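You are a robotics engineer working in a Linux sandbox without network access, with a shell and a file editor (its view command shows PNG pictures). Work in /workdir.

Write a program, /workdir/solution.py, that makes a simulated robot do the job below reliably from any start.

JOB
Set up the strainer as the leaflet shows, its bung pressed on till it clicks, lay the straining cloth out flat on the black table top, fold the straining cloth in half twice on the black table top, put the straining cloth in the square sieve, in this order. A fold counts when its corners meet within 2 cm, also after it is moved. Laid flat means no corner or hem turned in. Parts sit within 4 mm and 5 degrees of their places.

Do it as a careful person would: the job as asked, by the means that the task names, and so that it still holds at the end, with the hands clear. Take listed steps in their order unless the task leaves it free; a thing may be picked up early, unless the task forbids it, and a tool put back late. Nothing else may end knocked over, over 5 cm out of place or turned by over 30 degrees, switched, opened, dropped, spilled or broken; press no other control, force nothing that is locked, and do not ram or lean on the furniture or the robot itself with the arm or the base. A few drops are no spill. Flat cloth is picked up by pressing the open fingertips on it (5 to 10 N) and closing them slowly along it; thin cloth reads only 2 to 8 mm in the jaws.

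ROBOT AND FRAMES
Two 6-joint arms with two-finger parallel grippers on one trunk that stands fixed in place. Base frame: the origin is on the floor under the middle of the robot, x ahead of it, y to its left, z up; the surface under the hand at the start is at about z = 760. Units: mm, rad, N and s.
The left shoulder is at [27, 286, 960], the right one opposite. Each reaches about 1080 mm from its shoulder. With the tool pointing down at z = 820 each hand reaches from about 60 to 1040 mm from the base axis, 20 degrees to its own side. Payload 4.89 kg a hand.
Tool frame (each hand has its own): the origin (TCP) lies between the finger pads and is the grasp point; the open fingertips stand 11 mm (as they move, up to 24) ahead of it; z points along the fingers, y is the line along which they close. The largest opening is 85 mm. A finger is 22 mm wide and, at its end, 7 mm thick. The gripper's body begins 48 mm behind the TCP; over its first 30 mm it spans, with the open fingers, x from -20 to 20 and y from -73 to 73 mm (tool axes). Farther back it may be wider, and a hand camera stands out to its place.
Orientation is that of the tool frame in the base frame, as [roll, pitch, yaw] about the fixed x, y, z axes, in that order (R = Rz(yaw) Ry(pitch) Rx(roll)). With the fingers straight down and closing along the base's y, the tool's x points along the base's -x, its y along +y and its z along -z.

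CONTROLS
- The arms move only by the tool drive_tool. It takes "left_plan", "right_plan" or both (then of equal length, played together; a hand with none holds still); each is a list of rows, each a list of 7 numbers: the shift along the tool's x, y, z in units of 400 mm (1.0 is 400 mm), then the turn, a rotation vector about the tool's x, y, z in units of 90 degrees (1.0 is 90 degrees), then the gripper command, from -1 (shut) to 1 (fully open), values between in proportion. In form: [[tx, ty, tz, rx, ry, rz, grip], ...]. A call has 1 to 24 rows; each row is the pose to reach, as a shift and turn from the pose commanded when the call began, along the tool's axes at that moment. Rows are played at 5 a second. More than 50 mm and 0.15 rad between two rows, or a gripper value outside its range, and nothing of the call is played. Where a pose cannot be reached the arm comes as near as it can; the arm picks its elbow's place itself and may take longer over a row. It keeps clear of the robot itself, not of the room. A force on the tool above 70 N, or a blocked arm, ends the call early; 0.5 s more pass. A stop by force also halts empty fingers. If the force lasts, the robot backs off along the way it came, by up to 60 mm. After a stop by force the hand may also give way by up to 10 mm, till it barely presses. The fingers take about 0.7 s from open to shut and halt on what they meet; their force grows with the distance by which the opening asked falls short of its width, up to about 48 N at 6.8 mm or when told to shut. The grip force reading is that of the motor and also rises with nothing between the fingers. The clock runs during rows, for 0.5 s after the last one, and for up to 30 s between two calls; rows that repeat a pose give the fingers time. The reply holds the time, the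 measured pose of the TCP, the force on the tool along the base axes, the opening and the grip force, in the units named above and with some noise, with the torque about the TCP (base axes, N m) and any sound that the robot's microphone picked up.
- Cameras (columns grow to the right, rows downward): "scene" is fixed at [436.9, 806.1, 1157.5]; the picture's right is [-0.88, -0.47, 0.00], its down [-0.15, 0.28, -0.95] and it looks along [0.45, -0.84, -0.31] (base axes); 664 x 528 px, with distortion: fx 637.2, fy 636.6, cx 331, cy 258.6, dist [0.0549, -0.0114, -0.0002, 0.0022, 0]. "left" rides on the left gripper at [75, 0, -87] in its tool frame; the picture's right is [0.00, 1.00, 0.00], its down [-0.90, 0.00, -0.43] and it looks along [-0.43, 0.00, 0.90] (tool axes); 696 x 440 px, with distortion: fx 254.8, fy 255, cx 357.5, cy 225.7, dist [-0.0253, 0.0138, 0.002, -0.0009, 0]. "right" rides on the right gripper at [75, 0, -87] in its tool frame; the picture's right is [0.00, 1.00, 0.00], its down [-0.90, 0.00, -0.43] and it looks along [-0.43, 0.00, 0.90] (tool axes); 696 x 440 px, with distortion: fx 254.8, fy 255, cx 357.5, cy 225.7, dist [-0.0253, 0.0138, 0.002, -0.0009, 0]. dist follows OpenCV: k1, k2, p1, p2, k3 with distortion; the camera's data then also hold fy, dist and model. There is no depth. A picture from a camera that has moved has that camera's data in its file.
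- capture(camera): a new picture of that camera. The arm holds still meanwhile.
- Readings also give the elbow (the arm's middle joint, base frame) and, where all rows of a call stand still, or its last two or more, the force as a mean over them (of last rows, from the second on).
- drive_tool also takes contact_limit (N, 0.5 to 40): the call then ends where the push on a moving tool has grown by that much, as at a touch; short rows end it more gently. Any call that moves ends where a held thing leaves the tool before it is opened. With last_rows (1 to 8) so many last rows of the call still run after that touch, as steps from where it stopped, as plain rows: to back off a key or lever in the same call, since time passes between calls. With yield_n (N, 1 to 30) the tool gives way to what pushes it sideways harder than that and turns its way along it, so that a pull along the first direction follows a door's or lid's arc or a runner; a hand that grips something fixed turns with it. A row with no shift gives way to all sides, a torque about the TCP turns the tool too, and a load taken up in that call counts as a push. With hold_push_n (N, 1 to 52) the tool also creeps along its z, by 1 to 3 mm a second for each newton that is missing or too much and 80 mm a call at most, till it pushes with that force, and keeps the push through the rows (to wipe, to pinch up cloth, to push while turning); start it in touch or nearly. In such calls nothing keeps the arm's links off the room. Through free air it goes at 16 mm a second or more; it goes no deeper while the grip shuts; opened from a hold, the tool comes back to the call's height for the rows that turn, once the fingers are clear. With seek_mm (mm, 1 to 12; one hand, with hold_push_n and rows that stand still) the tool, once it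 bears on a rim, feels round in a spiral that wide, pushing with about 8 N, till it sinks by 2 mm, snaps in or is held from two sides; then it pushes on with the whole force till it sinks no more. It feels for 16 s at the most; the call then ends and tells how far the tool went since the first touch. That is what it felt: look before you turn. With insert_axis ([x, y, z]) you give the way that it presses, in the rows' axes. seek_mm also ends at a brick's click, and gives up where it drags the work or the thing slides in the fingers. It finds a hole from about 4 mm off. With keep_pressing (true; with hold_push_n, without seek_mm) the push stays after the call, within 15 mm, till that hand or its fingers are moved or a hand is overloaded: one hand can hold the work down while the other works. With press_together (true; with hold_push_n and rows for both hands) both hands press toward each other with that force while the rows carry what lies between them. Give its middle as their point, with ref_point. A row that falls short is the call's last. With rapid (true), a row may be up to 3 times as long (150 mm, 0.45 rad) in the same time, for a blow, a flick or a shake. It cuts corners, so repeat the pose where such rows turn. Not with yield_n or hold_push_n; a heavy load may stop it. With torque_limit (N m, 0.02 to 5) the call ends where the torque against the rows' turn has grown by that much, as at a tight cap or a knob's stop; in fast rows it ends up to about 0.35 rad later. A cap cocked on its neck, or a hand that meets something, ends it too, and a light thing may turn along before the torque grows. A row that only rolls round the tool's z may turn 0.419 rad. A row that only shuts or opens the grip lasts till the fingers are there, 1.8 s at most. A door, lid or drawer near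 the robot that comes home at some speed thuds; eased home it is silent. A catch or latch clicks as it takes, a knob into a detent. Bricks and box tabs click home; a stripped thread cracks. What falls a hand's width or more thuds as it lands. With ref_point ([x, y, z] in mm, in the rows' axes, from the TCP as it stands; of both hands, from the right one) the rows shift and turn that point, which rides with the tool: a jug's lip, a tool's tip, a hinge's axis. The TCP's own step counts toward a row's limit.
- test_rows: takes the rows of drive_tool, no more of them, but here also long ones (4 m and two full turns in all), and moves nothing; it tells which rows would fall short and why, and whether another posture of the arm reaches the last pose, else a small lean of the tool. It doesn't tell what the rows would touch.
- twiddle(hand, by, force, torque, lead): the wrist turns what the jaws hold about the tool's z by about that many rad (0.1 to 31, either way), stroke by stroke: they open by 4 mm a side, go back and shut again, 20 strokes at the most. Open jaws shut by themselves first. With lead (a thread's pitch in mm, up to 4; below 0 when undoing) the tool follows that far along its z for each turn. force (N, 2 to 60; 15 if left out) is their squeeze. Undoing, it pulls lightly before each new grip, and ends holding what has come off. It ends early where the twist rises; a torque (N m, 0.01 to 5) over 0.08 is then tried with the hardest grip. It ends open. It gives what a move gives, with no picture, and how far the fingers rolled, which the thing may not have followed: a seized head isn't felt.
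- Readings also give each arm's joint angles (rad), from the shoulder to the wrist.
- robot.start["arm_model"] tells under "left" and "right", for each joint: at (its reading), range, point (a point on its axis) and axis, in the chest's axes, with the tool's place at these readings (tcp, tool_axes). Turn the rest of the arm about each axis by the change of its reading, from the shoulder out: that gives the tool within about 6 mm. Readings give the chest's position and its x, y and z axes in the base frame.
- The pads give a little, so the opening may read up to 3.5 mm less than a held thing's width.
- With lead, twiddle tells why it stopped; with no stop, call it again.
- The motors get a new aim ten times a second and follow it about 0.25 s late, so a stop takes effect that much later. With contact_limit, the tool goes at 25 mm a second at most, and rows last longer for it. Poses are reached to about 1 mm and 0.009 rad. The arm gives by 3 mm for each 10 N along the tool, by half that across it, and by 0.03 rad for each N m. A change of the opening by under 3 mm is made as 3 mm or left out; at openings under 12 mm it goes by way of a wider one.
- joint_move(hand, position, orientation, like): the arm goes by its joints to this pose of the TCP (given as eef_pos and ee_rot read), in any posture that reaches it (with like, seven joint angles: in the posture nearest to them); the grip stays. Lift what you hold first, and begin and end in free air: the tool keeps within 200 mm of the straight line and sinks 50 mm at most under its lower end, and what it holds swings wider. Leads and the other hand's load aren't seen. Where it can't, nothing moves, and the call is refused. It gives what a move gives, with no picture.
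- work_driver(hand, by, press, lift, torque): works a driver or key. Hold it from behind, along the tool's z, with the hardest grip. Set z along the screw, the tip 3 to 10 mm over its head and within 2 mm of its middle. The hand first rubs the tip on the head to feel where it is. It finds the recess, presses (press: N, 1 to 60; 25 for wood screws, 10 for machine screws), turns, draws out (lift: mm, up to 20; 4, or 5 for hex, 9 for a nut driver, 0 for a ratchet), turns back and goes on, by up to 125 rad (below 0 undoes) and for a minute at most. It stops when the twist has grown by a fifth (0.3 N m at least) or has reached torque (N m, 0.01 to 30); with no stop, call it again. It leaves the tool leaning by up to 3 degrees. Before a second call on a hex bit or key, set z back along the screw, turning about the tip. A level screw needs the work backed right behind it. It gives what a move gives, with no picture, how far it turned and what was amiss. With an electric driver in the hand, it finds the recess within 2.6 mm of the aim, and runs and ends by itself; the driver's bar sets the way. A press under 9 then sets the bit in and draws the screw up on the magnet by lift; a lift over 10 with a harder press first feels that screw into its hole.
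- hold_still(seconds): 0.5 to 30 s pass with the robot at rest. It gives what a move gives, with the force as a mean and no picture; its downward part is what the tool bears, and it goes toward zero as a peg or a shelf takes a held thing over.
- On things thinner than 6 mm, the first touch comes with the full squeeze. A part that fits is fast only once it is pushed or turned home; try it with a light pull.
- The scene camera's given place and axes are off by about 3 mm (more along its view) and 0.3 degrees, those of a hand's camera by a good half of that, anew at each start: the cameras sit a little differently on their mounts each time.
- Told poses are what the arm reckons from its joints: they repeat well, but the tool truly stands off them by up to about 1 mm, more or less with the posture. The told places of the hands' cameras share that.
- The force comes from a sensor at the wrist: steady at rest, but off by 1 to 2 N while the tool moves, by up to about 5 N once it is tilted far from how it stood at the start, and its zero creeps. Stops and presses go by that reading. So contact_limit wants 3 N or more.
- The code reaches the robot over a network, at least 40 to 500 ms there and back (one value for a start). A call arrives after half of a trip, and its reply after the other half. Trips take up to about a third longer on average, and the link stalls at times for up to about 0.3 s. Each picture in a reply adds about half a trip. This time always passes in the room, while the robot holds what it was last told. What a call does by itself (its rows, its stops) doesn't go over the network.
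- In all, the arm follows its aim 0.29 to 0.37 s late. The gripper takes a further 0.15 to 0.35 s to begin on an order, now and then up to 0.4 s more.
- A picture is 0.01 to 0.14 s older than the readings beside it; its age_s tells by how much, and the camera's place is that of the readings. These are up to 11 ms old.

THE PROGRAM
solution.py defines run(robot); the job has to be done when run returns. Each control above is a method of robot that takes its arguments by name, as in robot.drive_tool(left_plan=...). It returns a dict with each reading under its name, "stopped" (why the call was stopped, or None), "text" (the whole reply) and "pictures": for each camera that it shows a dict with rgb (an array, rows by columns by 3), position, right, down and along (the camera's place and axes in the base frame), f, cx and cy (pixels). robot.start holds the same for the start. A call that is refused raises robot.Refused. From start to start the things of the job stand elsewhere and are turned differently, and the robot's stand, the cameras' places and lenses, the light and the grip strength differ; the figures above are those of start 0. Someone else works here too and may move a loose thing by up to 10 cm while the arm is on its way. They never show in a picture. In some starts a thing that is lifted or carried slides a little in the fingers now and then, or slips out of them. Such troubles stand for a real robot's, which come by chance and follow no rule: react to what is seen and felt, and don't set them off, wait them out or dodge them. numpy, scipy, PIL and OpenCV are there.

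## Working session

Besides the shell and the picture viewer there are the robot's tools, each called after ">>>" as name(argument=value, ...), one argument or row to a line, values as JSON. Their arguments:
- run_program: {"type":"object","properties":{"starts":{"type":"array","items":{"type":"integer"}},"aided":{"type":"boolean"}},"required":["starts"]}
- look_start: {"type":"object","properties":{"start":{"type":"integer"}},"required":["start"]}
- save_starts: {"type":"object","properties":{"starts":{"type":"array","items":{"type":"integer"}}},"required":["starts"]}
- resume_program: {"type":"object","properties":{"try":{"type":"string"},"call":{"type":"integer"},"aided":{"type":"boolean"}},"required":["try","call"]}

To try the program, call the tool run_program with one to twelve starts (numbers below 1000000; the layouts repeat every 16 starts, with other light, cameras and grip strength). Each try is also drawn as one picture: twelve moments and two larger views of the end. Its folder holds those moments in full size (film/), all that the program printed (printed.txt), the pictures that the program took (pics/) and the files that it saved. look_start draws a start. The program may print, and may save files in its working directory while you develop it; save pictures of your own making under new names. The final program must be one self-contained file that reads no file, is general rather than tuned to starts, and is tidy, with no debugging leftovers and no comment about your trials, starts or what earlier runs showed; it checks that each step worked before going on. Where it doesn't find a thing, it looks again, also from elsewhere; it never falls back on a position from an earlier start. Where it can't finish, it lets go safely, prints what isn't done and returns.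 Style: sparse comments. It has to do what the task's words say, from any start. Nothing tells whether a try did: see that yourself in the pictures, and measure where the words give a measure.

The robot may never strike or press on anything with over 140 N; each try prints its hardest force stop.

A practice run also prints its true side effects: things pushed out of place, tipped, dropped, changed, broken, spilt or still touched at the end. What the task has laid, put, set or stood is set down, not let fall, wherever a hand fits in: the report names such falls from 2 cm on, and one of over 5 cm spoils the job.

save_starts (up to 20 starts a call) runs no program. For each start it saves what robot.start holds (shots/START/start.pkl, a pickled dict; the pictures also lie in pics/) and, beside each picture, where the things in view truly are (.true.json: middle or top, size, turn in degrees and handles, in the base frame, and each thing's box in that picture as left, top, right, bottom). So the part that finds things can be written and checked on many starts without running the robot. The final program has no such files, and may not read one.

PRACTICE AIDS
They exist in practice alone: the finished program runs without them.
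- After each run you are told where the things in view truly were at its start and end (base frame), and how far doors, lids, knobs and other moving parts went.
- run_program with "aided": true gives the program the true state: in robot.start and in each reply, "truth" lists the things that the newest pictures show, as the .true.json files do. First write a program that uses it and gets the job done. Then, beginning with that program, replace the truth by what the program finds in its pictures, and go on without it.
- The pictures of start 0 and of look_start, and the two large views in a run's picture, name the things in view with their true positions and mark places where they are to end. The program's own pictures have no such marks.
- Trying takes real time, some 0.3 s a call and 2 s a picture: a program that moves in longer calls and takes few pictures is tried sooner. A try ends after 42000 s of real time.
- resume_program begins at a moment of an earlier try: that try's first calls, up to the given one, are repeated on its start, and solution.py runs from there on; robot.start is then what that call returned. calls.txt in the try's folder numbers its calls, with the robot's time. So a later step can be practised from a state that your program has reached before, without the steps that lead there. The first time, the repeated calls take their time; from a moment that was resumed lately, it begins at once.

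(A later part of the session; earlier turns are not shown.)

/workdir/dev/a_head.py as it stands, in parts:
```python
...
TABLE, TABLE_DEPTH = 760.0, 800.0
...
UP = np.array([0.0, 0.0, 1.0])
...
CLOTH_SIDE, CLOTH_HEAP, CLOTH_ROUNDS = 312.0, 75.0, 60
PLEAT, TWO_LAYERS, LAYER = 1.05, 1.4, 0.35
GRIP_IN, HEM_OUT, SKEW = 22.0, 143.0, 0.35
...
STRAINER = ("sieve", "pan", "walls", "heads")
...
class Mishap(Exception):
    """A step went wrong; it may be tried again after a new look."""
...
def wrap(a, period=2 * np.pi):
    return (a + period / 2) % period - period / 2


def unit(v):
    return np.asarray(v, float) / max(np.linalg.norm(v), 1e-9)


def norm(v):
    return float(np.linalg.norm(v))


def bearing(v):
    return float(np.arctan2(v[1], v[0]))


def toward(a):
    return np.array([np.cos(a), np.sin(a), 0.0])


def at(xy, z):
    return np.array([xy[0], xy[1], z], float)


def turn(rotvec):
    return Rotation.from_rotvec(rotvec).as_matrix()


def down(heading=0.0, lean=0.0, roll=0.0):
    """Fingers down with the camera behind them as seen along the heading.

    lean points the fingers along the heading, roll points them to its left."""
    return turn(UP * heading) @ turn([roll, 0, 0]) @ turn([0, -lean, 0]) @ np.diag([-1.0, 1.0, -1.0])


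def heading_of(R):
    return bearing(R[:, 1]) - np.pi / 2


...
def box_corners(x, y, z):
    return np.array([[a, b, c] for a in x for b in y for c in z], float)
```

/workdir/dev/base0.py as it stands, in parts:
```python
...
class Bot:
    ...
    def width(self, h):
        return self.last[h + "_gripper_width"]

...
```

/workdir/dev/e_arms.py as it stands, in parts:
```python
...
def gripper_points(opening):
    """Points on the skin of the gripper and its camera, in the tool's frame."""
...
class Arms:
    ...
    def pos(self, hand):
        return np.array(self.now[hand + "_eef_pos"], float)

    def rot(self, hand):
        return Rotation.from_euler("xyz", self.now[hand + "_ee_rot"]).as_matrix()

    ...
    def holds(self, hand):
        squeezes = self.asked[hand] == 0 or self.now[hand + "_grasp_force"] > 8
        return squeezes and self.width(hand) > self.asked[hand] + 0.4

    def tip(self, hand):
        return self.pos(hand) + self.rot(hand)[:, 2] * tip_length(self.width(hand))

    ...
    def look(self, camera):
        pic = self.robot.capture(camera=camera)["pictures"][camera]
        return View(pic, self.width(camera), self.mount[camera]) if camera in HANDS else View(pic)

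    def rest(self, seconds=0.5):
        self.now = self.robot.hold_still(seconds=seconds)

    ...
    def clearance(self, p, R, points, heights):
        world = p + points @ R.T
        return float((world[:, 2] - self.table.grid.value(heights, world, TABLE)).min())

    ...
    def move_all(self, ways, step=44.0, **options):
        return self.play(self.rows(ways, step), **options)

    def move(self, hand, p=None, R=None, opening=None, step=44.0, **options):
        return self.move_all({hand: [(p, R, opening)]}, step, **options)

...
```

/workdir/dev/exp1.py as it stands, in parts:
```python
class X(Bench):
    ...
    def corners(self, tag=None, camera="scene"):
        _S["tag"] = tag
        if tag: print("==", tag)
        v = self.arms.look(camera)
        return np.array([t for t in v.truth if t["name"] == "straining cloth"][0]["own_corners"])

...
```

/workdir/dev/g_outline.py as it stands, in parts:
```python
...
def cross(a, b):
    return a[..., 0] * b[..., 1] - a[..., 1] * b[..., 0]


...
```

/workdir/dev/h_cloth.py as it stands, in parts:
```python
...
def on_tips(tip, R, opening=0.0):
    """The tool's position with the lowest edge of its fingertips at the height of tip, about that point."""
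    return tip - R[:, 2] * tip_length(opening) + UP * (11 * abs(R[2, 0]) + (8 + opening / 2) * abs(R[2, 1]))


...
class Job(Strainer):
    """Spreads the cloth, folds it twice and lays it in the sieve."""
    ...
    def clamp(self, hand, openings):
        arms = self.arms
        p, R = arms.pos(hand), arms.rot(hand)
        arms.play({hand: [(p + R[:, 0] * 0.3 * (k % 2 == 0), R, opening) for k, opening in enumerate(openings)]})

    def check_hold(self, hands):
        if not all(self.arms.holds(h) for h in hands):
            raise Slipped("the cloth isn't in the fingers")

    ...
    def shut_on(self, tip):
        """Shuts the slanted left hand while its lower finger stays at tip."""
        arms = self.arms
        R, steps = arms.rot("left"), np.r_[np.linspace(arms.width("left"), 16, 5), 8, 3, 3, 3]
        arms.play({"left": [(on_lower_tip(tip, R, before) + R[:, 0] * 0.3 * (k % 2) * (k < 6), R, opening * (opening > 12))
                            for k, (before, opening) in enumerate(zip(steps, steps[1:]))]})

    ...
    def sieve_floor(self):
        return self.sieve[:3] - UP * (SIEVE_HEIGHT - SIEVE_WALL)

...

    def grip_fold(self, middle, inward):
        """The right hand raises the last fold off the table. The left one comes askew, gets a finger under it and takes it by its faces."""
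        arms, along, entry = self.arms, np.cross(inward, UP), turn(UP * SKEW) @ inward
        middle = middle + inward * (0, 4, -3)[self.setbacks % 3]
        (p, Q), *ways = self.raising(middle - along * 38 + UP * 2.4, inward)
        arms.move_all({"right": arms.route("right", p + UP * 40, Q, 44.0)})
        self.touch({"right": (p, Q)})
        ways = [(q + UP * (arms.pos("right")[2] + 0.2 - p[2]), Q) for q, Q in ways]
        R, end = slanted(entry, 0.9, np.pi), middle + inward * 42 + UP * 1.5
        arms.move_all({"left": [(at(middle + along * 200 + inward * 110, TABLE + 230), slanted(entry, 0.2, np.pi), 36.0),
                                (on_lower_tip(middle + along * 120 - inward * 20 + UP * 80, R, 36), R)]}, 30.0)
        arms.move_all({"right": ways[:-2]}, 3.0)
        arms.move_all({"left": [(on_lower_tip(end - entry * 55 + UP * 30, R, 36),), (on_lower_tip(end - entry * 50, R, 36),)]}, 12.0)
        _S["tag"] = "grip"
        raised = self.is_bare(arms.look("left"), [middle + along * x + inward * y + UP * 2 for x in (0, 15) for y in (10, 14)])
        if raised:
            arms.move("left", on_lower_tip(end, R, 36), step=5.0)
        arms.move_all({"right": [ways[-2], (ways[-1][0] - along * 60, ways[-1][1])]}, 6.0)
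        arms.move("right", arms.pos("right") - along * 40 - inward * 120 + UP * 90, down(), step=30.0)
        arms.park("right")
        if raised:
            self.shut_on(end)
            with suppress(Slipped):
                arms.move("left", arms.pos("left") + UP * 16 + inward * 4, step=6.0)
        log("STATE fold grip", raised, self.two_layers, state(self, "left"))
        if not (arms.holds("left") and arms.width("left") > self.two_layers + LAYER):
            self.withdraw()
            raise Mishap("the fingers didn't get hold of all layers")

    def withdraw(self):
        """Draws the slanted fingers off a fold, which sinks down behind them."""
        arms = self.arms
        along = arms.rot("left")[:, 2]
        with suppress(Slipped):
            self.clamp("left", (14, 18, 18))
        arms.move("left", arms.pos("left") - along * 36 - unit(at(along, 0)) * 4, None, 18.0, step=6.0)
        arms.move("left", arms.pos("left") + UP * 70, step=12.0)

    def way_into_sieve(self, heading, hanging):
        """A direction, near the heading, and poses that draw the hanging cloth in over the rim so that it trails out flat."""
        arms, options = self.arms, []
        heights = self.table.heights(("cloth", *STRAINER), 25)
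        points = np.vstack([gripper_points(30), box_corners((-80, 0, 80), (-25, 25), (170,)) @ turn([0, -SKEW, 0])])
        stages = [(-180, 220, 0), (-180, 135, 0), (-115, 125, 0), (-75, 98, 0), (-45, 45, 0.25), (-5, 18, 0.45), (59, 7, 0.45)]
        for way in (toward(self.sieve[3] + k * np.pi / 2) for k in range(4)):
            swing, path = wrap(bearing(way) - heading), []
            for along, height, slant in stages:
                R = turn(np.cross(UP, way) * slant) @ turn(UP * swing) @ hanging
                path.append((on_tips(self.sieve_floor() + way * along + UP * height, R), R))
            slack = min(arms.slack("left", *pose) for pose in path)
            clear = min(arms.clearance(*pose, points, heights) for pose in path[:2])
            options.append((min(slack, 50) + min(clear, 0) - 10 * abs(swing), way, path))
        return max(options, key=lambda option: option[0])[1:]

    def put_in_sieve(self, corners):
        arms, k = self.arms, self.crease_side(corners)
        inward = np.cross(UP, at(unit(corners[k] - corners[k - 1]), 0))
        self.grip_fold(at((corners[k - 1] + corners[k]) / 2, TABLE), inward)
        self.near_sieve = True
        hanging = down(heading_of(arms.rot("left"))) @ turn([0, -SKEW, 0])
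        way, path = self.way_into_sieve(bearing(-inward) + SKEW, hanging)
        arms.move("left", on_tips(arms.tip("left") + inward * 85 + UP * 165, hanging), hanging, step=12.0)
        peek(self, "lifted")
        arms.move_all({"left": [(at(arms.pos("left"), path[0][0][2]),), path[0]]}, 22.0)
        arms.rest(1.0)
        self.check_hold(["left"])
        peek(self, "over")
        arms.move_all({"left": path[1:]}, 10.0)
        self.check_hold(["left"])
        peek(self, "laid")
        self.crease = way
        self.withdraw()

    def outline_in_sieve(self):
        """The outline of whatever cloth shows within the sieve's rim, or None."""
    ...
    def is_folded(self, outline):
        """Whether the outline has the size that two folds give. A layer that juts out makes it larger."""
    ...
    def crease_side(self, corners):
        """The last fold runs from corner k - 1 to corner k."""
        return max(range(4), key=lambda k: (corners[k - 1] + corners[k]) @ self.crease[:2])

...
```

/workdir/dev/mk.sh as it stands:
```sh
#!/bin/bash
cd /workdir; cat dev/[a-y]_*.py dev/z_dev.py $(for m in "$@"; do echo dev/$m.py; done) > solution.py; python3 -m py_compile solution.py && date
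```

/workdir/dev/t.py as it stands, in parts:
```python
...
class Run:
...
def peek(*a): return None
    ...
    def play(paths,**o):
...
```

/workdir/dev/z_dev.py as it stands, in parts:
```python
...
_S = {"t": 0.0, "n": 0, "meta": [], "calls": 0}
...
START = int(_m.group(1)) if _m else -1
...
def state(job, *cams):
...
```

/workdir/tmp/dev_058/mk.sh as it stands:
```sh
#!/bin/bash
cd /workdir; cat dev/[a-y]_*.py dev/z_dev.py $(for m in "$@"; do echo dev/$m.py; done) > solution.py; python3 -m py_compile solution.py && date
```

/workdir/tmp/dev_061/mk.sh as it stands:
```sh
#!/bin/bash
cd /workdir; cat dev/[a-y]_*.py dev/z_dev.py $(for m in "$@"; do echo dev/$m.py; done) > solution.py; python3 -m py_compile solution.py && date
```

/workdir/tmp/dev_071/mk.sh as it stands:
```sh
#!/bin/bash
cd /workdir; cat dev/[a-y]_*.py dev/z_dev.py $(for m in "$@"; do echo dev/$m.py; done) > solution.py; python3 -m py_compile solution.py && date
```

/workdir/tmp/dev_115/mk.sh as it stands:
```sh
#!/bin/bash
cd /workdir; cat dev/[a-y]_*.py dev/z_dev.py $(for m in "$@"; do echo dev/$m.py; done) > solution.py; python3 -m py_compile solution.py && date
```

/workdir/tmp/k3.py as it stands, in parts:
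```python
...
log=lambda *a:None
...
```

```bash
cd /workdir && cp -r dev tmp/dev_126 && python3 - <<'E'
p='dev/h_cloth.py';s=open(p).read()
a=s.index('    def grip_fold');b=s.index('    def withdraw')
blk=s[a:b]
blk=blk.replace("np.pi), 36.0)","np.pi), 48.0)").replace("R, 36)","R, 48)")
old=blk[blk.index("        if raised:\n            self.shut_on"):]
new='''        if raised:
            self.shut_on(end)
        for _ in range(3):
            log("STATE fold grip", raised, self.two_layers, state(self, "left"))
            if not arms.holds("left"):
                break
            with suppress(Slipped):
                arms.move("left", arms.pos("left") + UP * 17 - inward * 10, step=6.0)
            if arms.width("left") > self.two_layers + LAYER:
                return
            with suppress(Slipped):
                self.clamp("left", (14, 26, 26))
            arms.move("left", arms.pos("left") - R[:, 2] * 17 / R[2, 2], None, 26.0, step=5.0)
            self.clamp("left", (18, 13, 0, 0))
        self.withdraw()
        raise Mishap("the fingers didn't get hold of all layers")

'''
blk=blk.replace(old,new).replace('takes it by its faces."""','takes it by its faces.\n\n        From a shallow grip the inner layer would drop out, so the fingers then slide further in."""')
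s=s[:a]+blk+s[b:]
a=s.index('    def way_into_sieve');b=s.index('    def put_in_sieve')
s=s[:a]+'''    def way_into_sieve(self, heading, hanging, stages):
        """A direction, near the heading, and poses that draw the hanging cloth in over the rim so that it trails out flat."""
        arms, options = self.arms, []
        heights = self.table.heights(("cloth", *STRAINER), 25)
        points = np.vstack([gripper_points(30), box_corners((-80, 0, 80), (-25, 25), (170,)) @ turn([0, -SKEW, 0])])
        for way in (toward(self.sieve[3] + k * np.pi / 2) for k in range(4)):
            swing, path = wrap(bearing(way) - heading), []
            for along, height, slant in stages:
                R = turn(np.cross(UP, way) * slant) @ turn(UP * swing) @ hanging
                path.append((on_tips(self.sieve_floor() + way * along + UP * height, R), R))
            slack = min(arms.slack("left", *pose) for pose in path)
            clear = min(arms.clearance(*pose, points, heights) for pose in path[:2])
            options.append((min(slack, 50) + min(clear, 0) - 10 * abs(swing), way, path))
        _S["wayscore"] = max(o[0] for o in options)
        return max(options, key=lambda option: option[0])[1:]

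'''+s[b:]
s=s.replace("self.way_into_sieve(bearing(-inward) + SKEW, hanging)","self.way_into_sieve(bearing(-inward) + SKEW, hanging, [(-180, 220, 0), (-180, 135, 0), (-115, 125, 0), (-75, 98, 0), (-45, 45, 0.25), (-5, 18, 0.45), (59, 7, 0.45)])")
open(p,'w').write(s)
p='dev/a_head.py';s=open(p).read()
s=s.replace("1.05, 1.4, 0.35","1.05, 1.4, 0.15");open(p,'w').write(s)
E
cat > dev/m22.py <<'E'

CLOTH_ROUNDS = 40
T0, LIMIT = time.time(), 72 * 60
class Cut(BaseException): pass

PATHS = {"A": [(-115, 125), (-75, 98), (-45, 45), (-5, 18), (59, 7)],
         "B": [(-115, 125), (-70, 98), (-25, 58), (40, 36), (61, 7)],
         "C": [(-115, 128), (-70, 112), (-35, 92), (40, 66), (65, 7)]}

def stages_of(kind, slant):
    slants = [0, 0, 0, 0, 0.25, 0.45, 0.45] if not slant else [0, 0.7, 0.7, 0.7, 0.7, 0.6, 0.45]
    lower = [0, 4, 4, 3, 0, 0, 0] if slant else [0] * 7
    return [(a, h - d, s) for (a, h), s, d in zip([(-180, 205), (-180, 135)] + PATHS[kind], slants, lower)]

def trials(self, corners):
    arms, k = self.arms, self.crease_side(corners)
    inward = np.cross(UP, at(unit(corners[k] - corners[k - 1]), 0))
    self.grip_fold(at((corners[k - 1] + corners[k]) / 2, TABLE), inward)
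    self.near_sieve = True
    hanging = down(heading_of(arms.rot("left"))) @ turn([0, -SKEW, 0])
    arms.move("left", on_tips(arms.tip("left") + inward * 85 + UP * 165, hanging), hanging, step=12.0)
    rng = np.random.default_rng(START)
    variants = list(itertools.product("ABC", (0, 1), (0, 1), (0, 1)))
    _S["cloth"] = False
    for n, i in enumerate(rng.permutation(len(variants))):
        if time.time() - T0 > LIMIT and n > 1: break
        kind, fast, flip, slant = variants[i]
        way, path = self.way_into_sieve(bearing(-inward) + SKEW + np.pi * flip, hanging, stages_of(kind, slant))
        if _S["wayscore"] < -32:
            log("skip", variants[i], _S["wayscore"]); continue
        arms.move_all({"left": [(at(arms.pos("left"), path[0][0][2]),), path[0]]}, 22.0)
        arms.rest(1.0)
        self.check_hold(["left"])
        H = peek(self, "over")
        rows = arms.rows({"left": path[1:]}, 10.0)["left"]
        if fast:
            a, b = (len(arms.rows({"left": path[1:j]}, 10.0)["left"]) for j in (5, 6))
            if kind == "A": a, b = b - 2, len(rows) - 1
            rows = rows[:a] + rows[a:b][::-1][::3][::-1] + rows[b:]
            rows = arms.rows({"left": rows}, 48.0, 0.145)["left"]
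        cut = max(len(rows) - 24, 0)
        if cut: arms.play({"left": rows[:cut]})
        arms.play({"left": rows[cut:]})
        self.check_hold(["left"])
        _S["tag"] = "held"; v = arms.look("left")
        K = peek(self, "laid")
        F = np.array([way, np.cross(UP, way), UP]).T
        if K is not None and H is not None:
            log("TRIAL", n, kind, fast, flip, slant, "gap", int(max(norm(p - q) for p in K for q in K)), "w", arms.width("left"), "way", round(bearing(way), 2),
                ((K - self.sieve_floor()) @ F).round().astype(int).tolist(), ((H - H.mean(0)) @ F).round().astype(int).tolist())
        self.crease = way
        if time.time() - T0 > LIMIT and n > 0 or n == len(variants) - 1: break
        arms.move("left", on_tips(self.sieve_floor() - way * 10 + UP * 165, path[0][1]), path[0][1], step=14.0)
    self.withdraw()
    o = self.outline_in_sieve()
    K = peek(self)
    log("JUDGED", o and self.is_folded(o), "gap", int(max(norm(p - q) for p in K for q in K)))
    raise Cut()
Job.put_in_sieve = trials

_step = Job.cloth_step
def _step2(job):
    if time.time() - T0 > LIMIT - (5 if job.folded else 14) * 60: raise Cut()
    return _step(job)
Job.cloth_step = _step2
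E
sed -e 's/^log=lambda.*/log=lambda *a:print(*a) if a[0] in ("skip",) else None\nimport t;t.log=log;START=1;exec(open("\/workdir\/dev\/m22.py").read().replace("    o = self.outline_in_sieve()","    return"))/' tmp/k3.py > tmp/k4.py; time dev/py < tmp/k4.py | cut -c1-200 | uniq | head -60
```

```text
0 0 [501. 139.] -1.55 [('release_crease', {'slack': -20}), ('put_in_sieve', {'clear': -31})]
1 0 [535. 195.] 0.68 [('release_crease', {'slack': -9}), ('put_in_sieve', {'clear': -31})]
2 0 [397.  87.] 0.53 [('grip_fold', {'slack': -9}), ('put_in_sieve', {'clear': -31})]
3 0 [501. 139.] -1.75 [('release_crease', {'slack': -20}), ('put_in_sieve', {'clear': -31})]
4 0 [487. 150.] -0.12 [('release_crease', {'slack': -7}), ('put_in_sieve', {'clear': -31})]
5 0 [501. 139.] -2.32 [('release_crease', {'slack': -20}), ('put_in_sieve', {'clear': -31})]
6 0 [495. 209.] -1.66 [('fold_once', {'slack': -3}), ('release_crease', {'slack': -16}), ('put_in_sieve', {'clear': -31})]
7 0 [391. 108.] 0.17 [('fold_once', {'slack': -6}), ('release_crease', {'slack': -12}), ('put_in_sieve', {'clear': -31})]
8 0 [402. 149.] 0.06 [('fold_once', {'slack': -6}), ('release_crease', {'slack': -7}), ('put_in_sieve', {'clear': -31})]
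9 0 [477. 121.] -1.65 [('fold_once', {'slack': 0}), ('release_crease', {'slack': -21}), ('put_in_sieve', {'clear': -31})]
10 0 [486.  76.] 0.1 [('grip_corner', {'slack': -8}), ('put_in_sieve', {'clear': -31})]
11 0 [463. 120.] -2.82 [('put_in_sieve', {'clear': -31})]
12 0 [517. 180.] -1.36 [('release_crease', {'slack': -11}), ('put_in_sieve', {'clear': -31})]
13 0 [477. 121.] -0.3 [('fold_once', {'slack': 0}), ('release_crease', {'slack': -21}), ('put_in_sieve', {'clear': -31})]
14 0 [495. 106.] -2.0 [('put_in_sieve', {'clear': -31})]
15 0 [438. 228.] -1.67 [('fold_once', {'slack': -4}), ('release_crease', {'slack': -8}), ('put_in_sieve', {'clear': -31})]
real	2m26.036s
user	2m23.662s
sys	0m1.496s
```

```bash
cd /workdir; dev/mk.sh m22
```

```text
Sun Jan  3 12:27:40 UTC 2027
```

>>> run_program(
  starts=[128,129,130,132,135,136,137,139,140,141,142,143],
  aided=true,
)

```text
start 128: the program ran to its end; ended at 920 s after 421 calls; force stops 1, the hardest at 70 N; side effects: none; picture: runs/127_start128/film.png
truly, at the start (base frame, mm): straining pan middle [820.0, 320.0, 790.0], turned 2.0 degrees; support bar middle [642.0, -408.0, 781.0], turned -94.0 degrees; support bar middle [688.0, -412.0, 781.0], turned -94.0 degrees; support bar middle [734.0, -415.0, 781.0], turned -94.0 degrees; square sieve middle [981.0, -441.0, 786.0], turned -36.0 degrees; drain bung middle [611.0, 17.0, 772.0], turned -37.0 degrees; straining cloth middle [704.0, -49.0, 781.0], its own corners [[677.0, -96.0, 761.0], [776.0, -86.0, 761.0], [753.0, -32.0, 826.0], [560.0, -20.0, 761.0]], 21% lying open; black table top top [775.0, 0.0, 760.0], turned 0.0 degrees; square sieve top [981.0, -441.0, 772.0], turned -36.0 degrees; sieve board middle [809.0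, -421.0, 768.0], turned -94.0 degrees
truly, at the end (base frame, mm): straining pan middle [820.0, 320.0, 790.0], turned 2.0 degrees; support bar middle [822.0, 250.0, 803.0], turned -179.0 degrees; support bar middle [820.0, 321.0, 803.0], turned -178.0 degrees; support bar middle [816.0, 391.0, 803.0], turned -178.0 degrees; square sieve middle [820.0, 320.0, 827.0], turned 91.0 degrees; straining cloth middle [828.0, 324.0, 817.0], its own corners [[779.0, 252.0, 813.0], [763.0, 246.0, 815.0], [756.0, 247.0, 815.0], [753.0, 251.0, 814.0]], 25% lying open; black table top top [775.0, 0.0, 760.0], turned 0.0 degrees; square sieve top [820.0, 320.0, 813.0], turned 1.0 degrees; aluminium guide bar middle [800.0, 530.0, 769.0], turned -2.0 degrees; strainer leaflet middle [1070.0, 33.0, 893.0], turned -91.0 degrees
<run_path>.Cut

start 129: the program ran to its end; ended at 834 s after 409 calls; force stops 0; side effects: none; picture: runs/127_start129/film.png
truly, at the start (base frame, mm): straining pan middle [667.0, 469.0, 790.0], turned -141.0 degrees; support bar middle [472.0, -221.0, 781.0], turned -104.0 degrees; support bar middle [516.0, -232.0, 781.0], turned -104.0 degrees; support bar middle [561.0, -243.0, 781.0], turned -104.0 degrees; square sieve middle [766.0, -334.0, 786.0], turned -81.0 degrees; drain bung middle [481.0, 263.0, 772.0], turned 53.0 degrees; straining cloth middle [673.0, 99.0, 778.0], its own corners [[666.0, 79.0, 761.0], [748.0, 36.0, 774.0], [768.0, 136.0, 761.0], [573.0, 140.0, 761.0]], 28% lying open; black table top top [675.0, 150.0, 760.0], turned 0.0 degrees; square sieve top [766.0, -334.0, 772.0], turned -81.0 degrees; sieve board middle [635.0, -261.0, 768.0], turned -104.0 degrees; aluminium guide bar middle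 [700.0, 680.0, 769.0], turned -2.0 degrees
truly, at the end (base frame, mm): straining pan middle [667.0, 469.0, 790.0], turned -141.0 degrees; support bar middle [712.0, 414.0, 803.0], turned -141.0 degrees; support bar middle [667.0, 468.0, 803.0], turned -141.0 degrees; support bar middle [622.0, 522.0, 803.0], turned -140.0 degrees; square sieve middle [669.0, 468.0, 827.0], turned -51.0 degrees; straining cloth middle [678.0, 479.0, 824.0], its own corners [[583.0, 491.0, 814.0], [615.0, 511.0, 814.0], [631.0, 518.0, 813.0], [666.0, 496.0, 813.0]], 22% lying open; black table top top [675.0, 150.0, 760.0], turned 0.0 degrees; square sieve top [669.0, 468.0, 813.0], turned -141.0 degrees; aluminium guide bar middle [700.0, 680.0, 769.0], turned -2.0 degrees; sieve board middle [635.0, -261.0, 768.0], turned -104.0 degrees
<run_path>.Cut

start 130: the program ran to its end; ended at 852 s after 403 calls; force stops 0; side effects: none; picture: runs/127_start130/film.png
truly, at the start (base frame, mm): straining pan middle [644.0, 215.0, 790.0], turned -148.0 degrees; support bar middle [463.0, -385.0, 781.0], turned -103.0 degrees; support bar middle [507.0, -395.0, 781.0], turned -103.0 degrees; support bar middle [552.0, -406.0, 781.0], turned -103.0 degrees; square sieve middle [790.0, -474.0, 786.0], turned -160.0 degrees; drain bung middle [479.0, -12.0, 772.0], turned 13.0 degrees; straining cloth middle [682.0, -127.0, 779.0], its own corners [[639.0, -157.0, 761.0], [704.0, -183.0, 761.0], [796.0, -110.0, 761.0], [562.0, -32.0, 761.0]], 35% lying open; black table top top [675.0, -50.0, 760.0], turned 0.0 degrees; square sieve top [790.0, -474.0, 772.0], turned -160.0 degrees; sieve board middle [626.0, -423.0, 768.0], turned -103.0 degrees
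truly, at the end (base frame, mm): straining pan middle [643.0, 214.0, 790.0], turned -148.0 degrees; support bar middle [679.0, 154.0, 803.0], turned -148.0 degrees; support bar middle [642.0, 214.0, 803.0], turned -149.0 degrees; support bar middle [607.0, 274.0, 803.0], turned -148.0 degrees; square sieve middle [643.0, 214.0, 827.0], turned -149.0 degrees; straining cloth middle [450.0, -95.0, 762.0], its own corners [[267.0, 22.0, 761.0], [359.0, -249.0, 781.0], [641.0, -207.0, 761.0], [546.0, 72.0, 761.0]], 96% lying open; black table top top [675.0, -50.0, 760.0], turned 0.0 degrees; sieve board middle [626.0, -423.0, 768.0], turned -103.0 degrees; strainer leaflet middle [949.0, 23.0, 893.0], turned -88.0 degrees; aluminium guide bar middle [700.0, 480.0, 769.0], turned -2.0 degrees
<run_path>.Cut

start 132: the program ran to its end; ended at 898 s after 455 calls; force stops 0; side effects: none; picture: runs/127_start132/film.png
truly, at the start (base frame, mm): straining pan middle [678.0, 451.0, 790.0], turned -97.0 degrees; support bar middle [609.0, -246.0, 781.0], turned -97.0 degrees; support bar middle [654.0, -251.0, 781.0], turned -97.0 degrees; support bar middle [700.0, -257.0, 781.0], turned -97.0 degrees; square sieve middle [865.0, -310.0, 786.0], turned 130.0 degrees; drain bung middle [600.0, -11.0, 772.0], turned 85.0 degrees; straining cloth middle [728.0, 100.0, 778.0], its own corners [[706.0, 78.0, 761.0], [768.0, 29.0, 761.0], [807.0, 184.0, 761.0], [571.0, 154.0, 762.0]], 36% lying open; black table top top [725.0, 150.0, 760.0], turned 0.0 degrees; sieve board middle [775.0, -266.0, 768.0], turned -97.0 degrees; aluminium guide bar middle [750.0, 680.0, 769.0], turned -2.0 degrees; strainer leaflet middle [989.0, 198.0, 893.0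], turned -94.0 degrees
truly, at the end (base frame, mm): straining pan middle [678.0, 451.0, 790.0], turned -97.0 degrees; support bar middle [748.0, 443.0, 803.0], turned -97.0 degrees; support bar middle [677.0, 450.0, 803.0], turned -97.0 degrees; support bar middle [608.0, 457.0, 803.0], turned -97.0 degrees; square sieve middle [679.0, 451.0, 827.0], turned 172.0 degrees; straining cloth middle [676.0, 455.0, 816.0], its own corners [[616.0, 545.0, 817.0], [604.0, 533.0, 816.0], [610.0, 538.0, 816.0], [621.0, 541.0, 814.0]], 26% lying open; black table top top [725.0, 150.0, 760.0], turned 0.0 degrees; square sieve top [679.0, 451.0, 813.0], turned -98.0 degrees; aluminium guide bar middle [750.0, 680.0, 769.0], turned -2.0 degrees; strainer leaflet middle [989.0, 198.0, 893.0], turned -94.0 degrees
<run_path>.Cut

start 135: the program ran to its end; ended at 845 s after 417 calls; force stops 0; side effects: none; picture: runs/127_start135/film.png
truly, at the start (base frame, mm): straining pan middle [602.0, 342.0, 790.0], turned -81.0 degrees; support bar middle [398.0, -309.0, 781.0], turned -84.0 degrees; support bar middle [443.0, -303.0, 781.0], turned -84.0 degrees; support bar middle [489.0, -298.0, 781.0], turned -84.0 degrees; square sieve middle [668.0, -323.0, 786.0], turned -39.0 degrees; drain bung middle [465.0, 168.0, 772.0], turned 95.0 degrees; straining cloth middle [624.0, -8.0, 778.0], its own corners [[616.0, -38.0, 761.0], [695.0, -56.0, 770.0], [708.0, 47.0, 761.0], [486.0, 25.0, 761.0]], 33% lying open; black table top top [625.0, 50.0, 760.0], turned 0.0 degrees; square sieve top [668.0, -323.0, 772.0], turned -39.0 degrees; aluminium guide bar middle [650.0, 580.0, 769.0], turned -2.0 degrees; sieve board middle [565.0, -290.0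, 768.0], turned -84.0 degrees; strainer leaflet middle [923.0, 137.0, 893.0], turned -93.0 degrees
truly, at the end (base frame, mm): straining pan middle [602.0, 342.0, 790.0], turned -81.0 degrees; support bar middle [533.0, 330.0, 803.0], turned -81.0 degrees; support bar middle [601.0, 342.0, 803.0], turned -81.0 degrees; support bar middle [670.0, 353.0, 803.0], turned -81.0 degrees; square sieve middle [602.0, 341.0, 827.0], turned 9.0 degrees; straining cloth middle [615.0, 346.0, 819.0], its own corners [[555.0, 259.0, 819.0], [558.0, 273.0, 814.0], [544.0, 272.0, 814.0], [547.0, 269.0, 818.0]], 25% lying open; black table top top [625.0, 50.0, 760.0], turned 0.0 degrees; square sieve top [602.0, 341.0, 813.0], turned -81.0 degrees; sieve board middle [565.0, -290.0, 768.0], turned -84.0 degrees; aluminium guide bar middle [650.0, 580.0, 769.0], turned -2.0 degrees; strainer leaflet middle [923.0, 137.0, 893.0], turned -93.0 degrees
<run_path>.Cut

start 136: the program ran to its end; ended at 898 s after 419 calls; force stops 0; side effects: none; picture: runs/127_start136/film.png
truly, at the start (base frame, mm): straining pan middle [561.0, 418.0, 790.0], turned 4.0 degrees; support bar middle [382.0, -289.0, 781.0], turned -72.0 degrees; support bar middle [426.0, -275.0, 781.0], turned -72.0 degrees; support bar middle [470.0, -261.0, 781.0], turned -72.0 degrees; square sieve middle [809.0, -303.0, 784.0], turned 104.0 degrees; drain bung middle [433.0, 184.0, 772.0], turned 74.0 degrees; straining cloth middle [642.0, 58.0, 776.0], its own corners [[602.0, 45.0, 761.0], [681.0, -63.0, 770.0], [753.0, 56.0, 761.0], [528.0, 172.0, 761.0]], 37% lying open; black table top top [625.0, 100.0, 760.0], turned 0.0 degrees; square sieve top [808.0, -303.0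, 770.0], turned 104.0 degrees; sieve board middle [542.0, -237.0, 768.0], turned -72.0 degrees; aluminium guide bar middle [650.0, 630.0, 769.0], turned -2.0 degrees
truly, at the end (base frame, mm): straining pan middle [562.0, 418.0, 790.0], turned 4.0 degrees; support bar middle [567.0, 349.0, 803.0], turned 4.0 degrees; support bar middle [561.0, 418.0, 803.0], turned 4.0 degrees; support bar middle [556.0, 488.0, 803.0], turned -176.0 degrees; square sieve middle [562.0, 417.0, 827.0], turned 94.0 degrees; straining cloth middle [421.0, 102.0, 763.0], its own corners [[563.0, -28.0, 764.0], [553.0, 244.0, 761.0], [266.0, 255.0, 767.0], [281.0, -58.0, 766.0]], 89% lying open; black table top top [625.0, 100.0, 760.0], turned 0.0 degrees; square sieve top [562.0, 417.0, 813.0], turned 4.0 degrees; sieve board middle [542.0, -237.0, 768.0], turned -72.0 degrees; strainer leaflet middle [927.0, 86.0, 893.0], turned -89.0 degrees; aluminium guide bar middle [650.0, 630.0, 769.0], turned -2.0 degrees
<run_path>.Cut

start 137: the program ran to its end; ended at 888 s after 411 calls; force stops 0; side effects: none; picture: runs/127_start137/film.png
truly, at the start (base frame, mm): straining pan middle [709.0, 381.0, 790.0], turned 85.0 degrees; support bar middle [436.0, -344.0, 781.0], turned -92.0 degrees; support bar middle [481.0, -345.0, 781.0], turned -92.0 degrees; support bar middle [527.0, -347.0, 781.0], turned -92.0 degrees; square sieve middle [721.0, -437.0, 786.0], turned -57.0 degrees; drain bung middle [530.0, 333.0, 772.0], turned -34.0 degrees; straining cloth middle [670.0, -17.0, 781.0], its own corners [[660.0, -47.0, 767.0], [764.0, -8.0, 774.0], [735.0, 29.0, 761.0], [525.0, -21.0, 761.0]], 28% lying open; black table top top [625.0,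 50.0, 760.0], turned 0.0 degrees; square sieve top [721.0, -437.0, 772.0], turned -57.0 degrees; sieve board middle [603.0, -349.0, 768.0], turned -92.0 degrees; aluminium guide bar middle [650.0, 580.0, 769.0], turned -2.0 degrees; strainer leaflet middle [916.0, -45.0, 893.0], turned -89.0 degrees
truly, at the end (base frame, mm): straining pan middle [709.0, 381.0, 790.0], turned 85.0 degrees; support bar middle [778.0, 376.0, 803.0], turned -95.0 degrees; support bar middle [709.0, 380.0, 803.0], turned -95.0 degrees; support bar middle [640.0, 387.0, 803.0], turned -95.0 degrees; square sieve middle [710.0, 380.0, 827.0], turned -95.0 degrees; straining cloth middle [483.0, 2.0, 763.0], its own corners [[624.0, -149.0, 761.0], [627.0, 160.0, 774.0], [382.0, 151.0, 761.0], [363.0, -116.0, 761.0]], 84% lying open; black table top top [625.0, 50.0, 760.0], turned 0.0 degrees; square sieve top [710.0, 380.0, 813.0], turned 85.0 degrees; sieve board middle [603.0, -349.0, 768.0], turned -92.0 degrees
<run_path>.Cut

start 139: the program ran to its end; ended at 1026 s after 454 calls; force stops 0; side effects: none; picture: runs/127_start139/film.png
truly, at the start (base frame, mm): straining pan middle [615.0, 437.0, 790.0], turned -71.0 degrees; support bar middle [498.0, -294.0, 781.0], turned -80.0 degrees; support bar middle [544.0, -286.0, 781.0], turned -80.0 degrees; support bar middle [589.0, -279.0, 781.0], turned -80.0 degrees; square sieve middle [813.0, -315.0, 786.0], turned -119.0 degrees; drain bung middle [418.0, 229.0, 772.0], turned -152.0 degrees; straining cloth middle [683.0, 138.0, 777.0], its own corners [[667.0, 110.0, 761.0], [775.0, 92.0, 787.0], [819.0, 157.0, 761.0], [609.0, 251.0, 761.0]], 36% lying open; black table top top [625.0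, 150.0, 760.0], turned 0.0 degrees; square sieve top [813.0, -315.0, 772.0], turned -119.0 degrees; sieve board middle [664.0, -266.0, 768.0], turned -80.0 degrees; aluminium guide bar middle [650.0, 680.0, 769.0], turned -2.0 degrees
truly, at the end (base frame, mm): straining pan middle [614.0, 438.0, 790.0], turned -71.0 degrees; support bar middle [549.0, 414.0, 803.0], turned -71.0 degrees; support bar middle [614.0, 438.0, 803.0], turned -71.0 degrees; support bar middle [680.0, 461.0, 803.0], turned -71.0 degrees; square sieve middle [615.0, 437.0, 827.0], turned -161.0 degrees; straining cloth middle [574.0, 442.0, 830.0], its own corners [[623.0, 516.0, 815.0], [560.0, 483.0, 813.0], [588.0, 498.0, 814.0], [617.0, 516.0, 814.0]], 20% lying open; black table top top [625.0, 150.0, 760.0], turned 0.0 degrees; square sieve top [615.0, 437.0, 813.0], turned -71.0 degrees; aluminium guide bar middle [650.0, 680.0, 769.0], turned -2.0 degrees; sieve board middle [664.0, -266.0, 768.0], turned -80.0 degrees
<run_path>.Cut

start 140: the program ran to its end; ended at 922 s after 430 calls; force stops 0; side effects: none; picture: runs/127_start140/film.png
truly, at the start (base frame, mm): straining pan middle [727.0, 451.0, 790.0], turned 103.0 degrees; support bar middle [528.0, -228.0, 781.0], turned -103.0 degrees; support bar middle [572.0, -239.0, 781.0], turned -103.0 degrees; support bar middle [617.0, -250.0, 781.0], turned -103.0 degrees; square sieve middle [807.0, -313.0, 786.0], turned 33.0 degrees; drain bung middle [527.0, 192.0, 772.0], turned -175.0 degrees; straining cloth middle [718.0, 46.0, 780.0], its own corners [[692.0, 30.0, 761.0], [756.0, -39.0, 761.0], [773.0, 38.0, 816.0], [611.0, 144.0, 761.0]], 23% lying open; black table top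 top [725.0, 100.0, 760.0], turned 0.0 degrees; square sieve top [807.0, -313.0, 772.0], turned 33.0 degrees; sieve board middle [691.0, -268.0, 768.0], turned -103.0 degrees
truly, at the end (base frame, mm): straining pan middle [725.0, 451.0, 790.0], turned 102.0 degrees; support bar middle [657.0, 436.0, 803.0], turned -78.0 degrees; support bar middle [724.0, 451.0, 803.0], turned -78.0 degrees; support bar middle [793.0, 466.0, 803.0], turned -77.0 degrees; square sieve middle [725.0, 451.0, 827.0], turned 12.0 degrees; straining cloth middle [480.0, 103.0, 766.0], its own corners [[364.0, 167.0, 761.0], [377.0, 166.0, 760.0], [611.0, 191.0, 761.0], [592.0, 203.0, 761.0]], 42% lying open; black table top top [725.0, 100.0, 760.0], turned 0.0 degrees; square sieve top [725.0, 451.0, 813.0], turned 102.0 degrees; sieve board middle [691.0, -268.0, 768.0], turned -103.0 degrees
<run_path>.Cut

start 141: the program ran to its end; ended at 879 s after 432 calls; force stops 0; side effects: none; picture: runs/127_start141/film.png
truly, at the start (base frame, mm): straining pan middle [719.0, 371.0, 790.0], turned -17.0 degrees; support bar middle [494.0, -309.0, 781.0], turned -85.0 degrees; support bar middle [540.0, -305.0, 781.0], turned -85.0 degrees; support bar middle [585.0, -301.0, 781.0], turned -85.0 degrees; square sieve middle [774.0, -347.0, 786.0], turned -131.0 degrees; drain bung middle [423.0, 261.0, 772.0], turned -119.0 degrees; straining cloth middle [659.0, 8.0, 782.0], its own corners [[626.0, -18.0, 761.0], [708.0, -55.0, 761.0], [724.0, 2.0, 818.0], [543.0, 118.0, 761.0]], 26% lying open; black table top top [675.0, 100.0, 760.0], turned 0.0 degrees; square sieve top [774.0, -347.0, 772.0], turned -131.0 degrees; sieve board middle [661.0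, -294.0, 768.0], turned -85.0 degrees; aluminium guide bar middle [700.0, 630.0, 769.0], turned -2.0 degrees
truly, at the end (base frame, mm): straining pan middle [719.0, 372.0, 790.0], turned -17.0 degrees; support bar middle [698.0, 305.0, 803.0], turned 163.0 degrees; support bar middle [719.0, 372.0, 803.0], turned -17.0 degrees; support bar middle [739.0, 439.0, 803.0], turned -17.0 degrees; square sieve middle [718.0, 371.0, 827.0], turned 163.0 degrees; straining cloth middle [731.0, 367.0, 816.0], its own corners [[682.0, 457.0, 814.0], [678.0, 456.0, 826.0], [678.0, 457.0, 816.0], [678.0, 459.0, 815.0]], 26% lying open; black table top top [675.0, 100.0, 760.0], turned 0.0 degrees; square sieve top [718.0, 371.0, 813.0], turned -17.0 degrees; aluminium guide bar middle [700.0, 630.0, 769.0], turned -2.0 degrees; sieve board middle [661.0, -294.0, 768.0], turned -85.0 degrees; strainer leaflet middle [979.0, 80.0, 893.0], turned -90.0 degrees
<run_path>.Cut

start 142: the program ran to its end; ended at 1053 s after 508 calls; force stops 0; side effects: none; picture: runs/127_start142/film.png
truly, at the start (base frame, mm): straining pan middle [761.0, 275.0, 790.0], turned -25.0 degrees; support bar middle [647.0, -467.0, 781.0], turned -83.0 degrees; support bar middle [692.0, -462.0, 781.0], turned -83.0 degrees; support bar middle [738.0, -457.0, 781.0], turned -83.0 degrees; square sieve middle [923.0, -453.0, 786.0], turned -20.0 degrees; drain bung middle [536.0, 3.0, 772.0], turned 159.0 degrees; straining cloth middle [807.0, -68.0, 777.0], its own corners [[798.0, -100.0, 761.0], [885.0, -118.0, 761.0], [905.0, -25.0, 761.0], [662.0, -38.0, 761.0]], 32% lying open; black table top top [775.0, -50.0, 760.0], turned 0.0 degrees; square sieve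 top [923.0, -453.0, 772.0], turned -20.0 degrees; sieve board middle [813.0, -448.0, 768.0], turned -83.0 degrees
truly, at the end (base frame, mm): straining pan middle [761.0, 275.0, 790.0], turned -25.0 degrees; support bar middle [731.0, 213.0, 803.0], turned 155.0 degrees; support bar middle [761.0, 275.0, 803.0], turned -25.0 degrees; support bar middle [791.0, 338.0, 803.0], turned -25.0 degrees; square sieve middle [762.0, 274.0, 827.0], turned -26.0 degrees; straining cloth middle [621.0, -23.0, 769.0], its own corners [[568.0, 28.0, 764.0], [431.0, -61.0, 761.0], [663.0, -46.0, 776.0], [657.0, -8.0, 769.0]], 49% lying open; black table top top [775.0, -50.0, 760.0], turned 0.0 degrees; square sieve top [762.0, 274.0, 813.0], turned -26.0 degrees; strainer leaflet middle [1065.0, 7.0, 893.0], turned -90.0 degrees; sieve board middle [813.0, -448.0, 768.0], turned -83.0 degrees; aluminium guide bar middle [800.0, 480.0, 769.0], turned -2.0 degrees
<run_path>.Cut

start 143: the program ran to its end; ended at 754 s after 358 calls; force stops 0; side effects: none; picture: runs/127_start143/film.png
truly, at the start (base frame, mm): straining pan middle [678.0, 359.0, 790.0], turned 85.0 degrees; support bar middle [358.0, -166.0, 781.0], turned -95.0 degrees; support bar middle [404.0, -170.0, 781.0], turned -95.0 degrees; support bar middle [450.0, -175.0, 781.0], turned -95.0 degrees; square sieve middle [673.0, -222.0, 786.0], turned -9.0 degrees; drain bung middle [418.0, 138.0, 772.0], turned 112.0 degrees; straining cloth middle [678.0, 65.0, 781.0], its own corners [[641.0, 51.0, 761.0], [699.0, -25.0, 760.0], [730.0, 62.0, 802.0], [581.0, 173.0, 761.0]], 21% lying open; black table top top [625.0, 100.0, 760.0], turned 0.0 degrees; square sieve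 top [673.0, -222.0, 772.0], turned -9.0 degrees; sieve board middle [525.0, -182.0, 768.0], turned -95.0 degrees
truly, at the end (base frame, mm): straining pan middle [679.0, 358.0, 790.0], turned 85.0 degrees; support bar middle [749.0, 352.0, 803.0], turned -95.0 degrees; support bar middle [680.0, 358.0, 803.0], turned -95.0 degrees; support bar middle [609.0, 364.0, 803.0], turned -95.0 degrees; square sieve middle [679.0, 357.0, 827.0], turned -5.0 degrees; straining cloth middle [674.0, 350.0, 816.0], its own corners [[610.0, 435.0, 816.0], [607.0, 427.0, 813.0], [610.0, 429.0, 814.0], [609.0, 436.0, 814.0]], 26% lying open; black table top top [625.0, 100.0, 760.0], turned 0.0 degrees; square sieve top [679.0, 357.0, 813.0], turned 85.0 degrees; aluminium guide bar middle [650.0, 630.0, 769.0], turned -2.0 degrees; sieve board middle [525.0, -182.0, 768.0], turned -95.0 degrees; strainer leaflet middle [920.0, 94.0, 893.0], turned -92.0 degrees
<run_path>.Cut
```

```bash
cd /workdir; ls; ls dev; ls runs 2>/dev/null | tail -15; cat dev/lg3
```

```text
__pycache__
dev
pics
runs
shots
solution.py
start0
tmp
a_head.py
b_view.py
base0.py
c_parts.py
cam0.py
chain.py
clk
cm2.py
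d_table.py
e_arms.py
exp1.py
f_strainer.py
final.py
fp
free.py
g_outline.py
gp
h_cloth.py
hang.py
hp
lg
lg2
lg3
m1.py
m10.py
m11.py
m12.py
m13.py
m14.py
m15.py
m16.py
m17.py
m18.py
m19.py
m2.py
m20.py
m21.py
m22.py
m3.py
m4.py
m5.py
m6.py
m7.py
m8.py
m9.py
mk.sh
mont.py
old_exp0.py
pics
py
show
st.py
stdata.py
syn.py
t.py
tr.py
v1.py
v2.py
v3.py
x.py
y_run.py
z_dev.py
126_start40
126_start48
126_start58
127_start128
127_start129
127_start130
127_start132
127_start135
127_start136
127_start137
127_start139
127_start140
127_start141
127_start142
127_start143
#!/bin/bash
# lg3 RUN starts: actions in short, folds in detail
r=$1; shift
for s in "$@"; do echo "=== $s"; sed -n '/ASSEMBLED/,$p' /workdir/runs/${r}_start$s/log.txt | grep -E "ACT|STATE (shut|off|fold)|JUDG|half|box|Stopped|in sieve|>>|the cloth|while|FINI" | grep -v "^ \|^<" | sed -E 's/\[([0-9]+) [0-9]+s (p[0-9]+)\]/\1 \2/; s/([0-9]\.[0-9])[0-9]+/\1/g; s/, /,/g; s/ 760\.//g; s/  +/ /g' | awk '/ACT (pair|hem|bulge|smooth|sweep)/{printf "%s ", $4; n=1; next} {if(n)print ""; n=0; print substr($0,1,200)}'; echo; done
```

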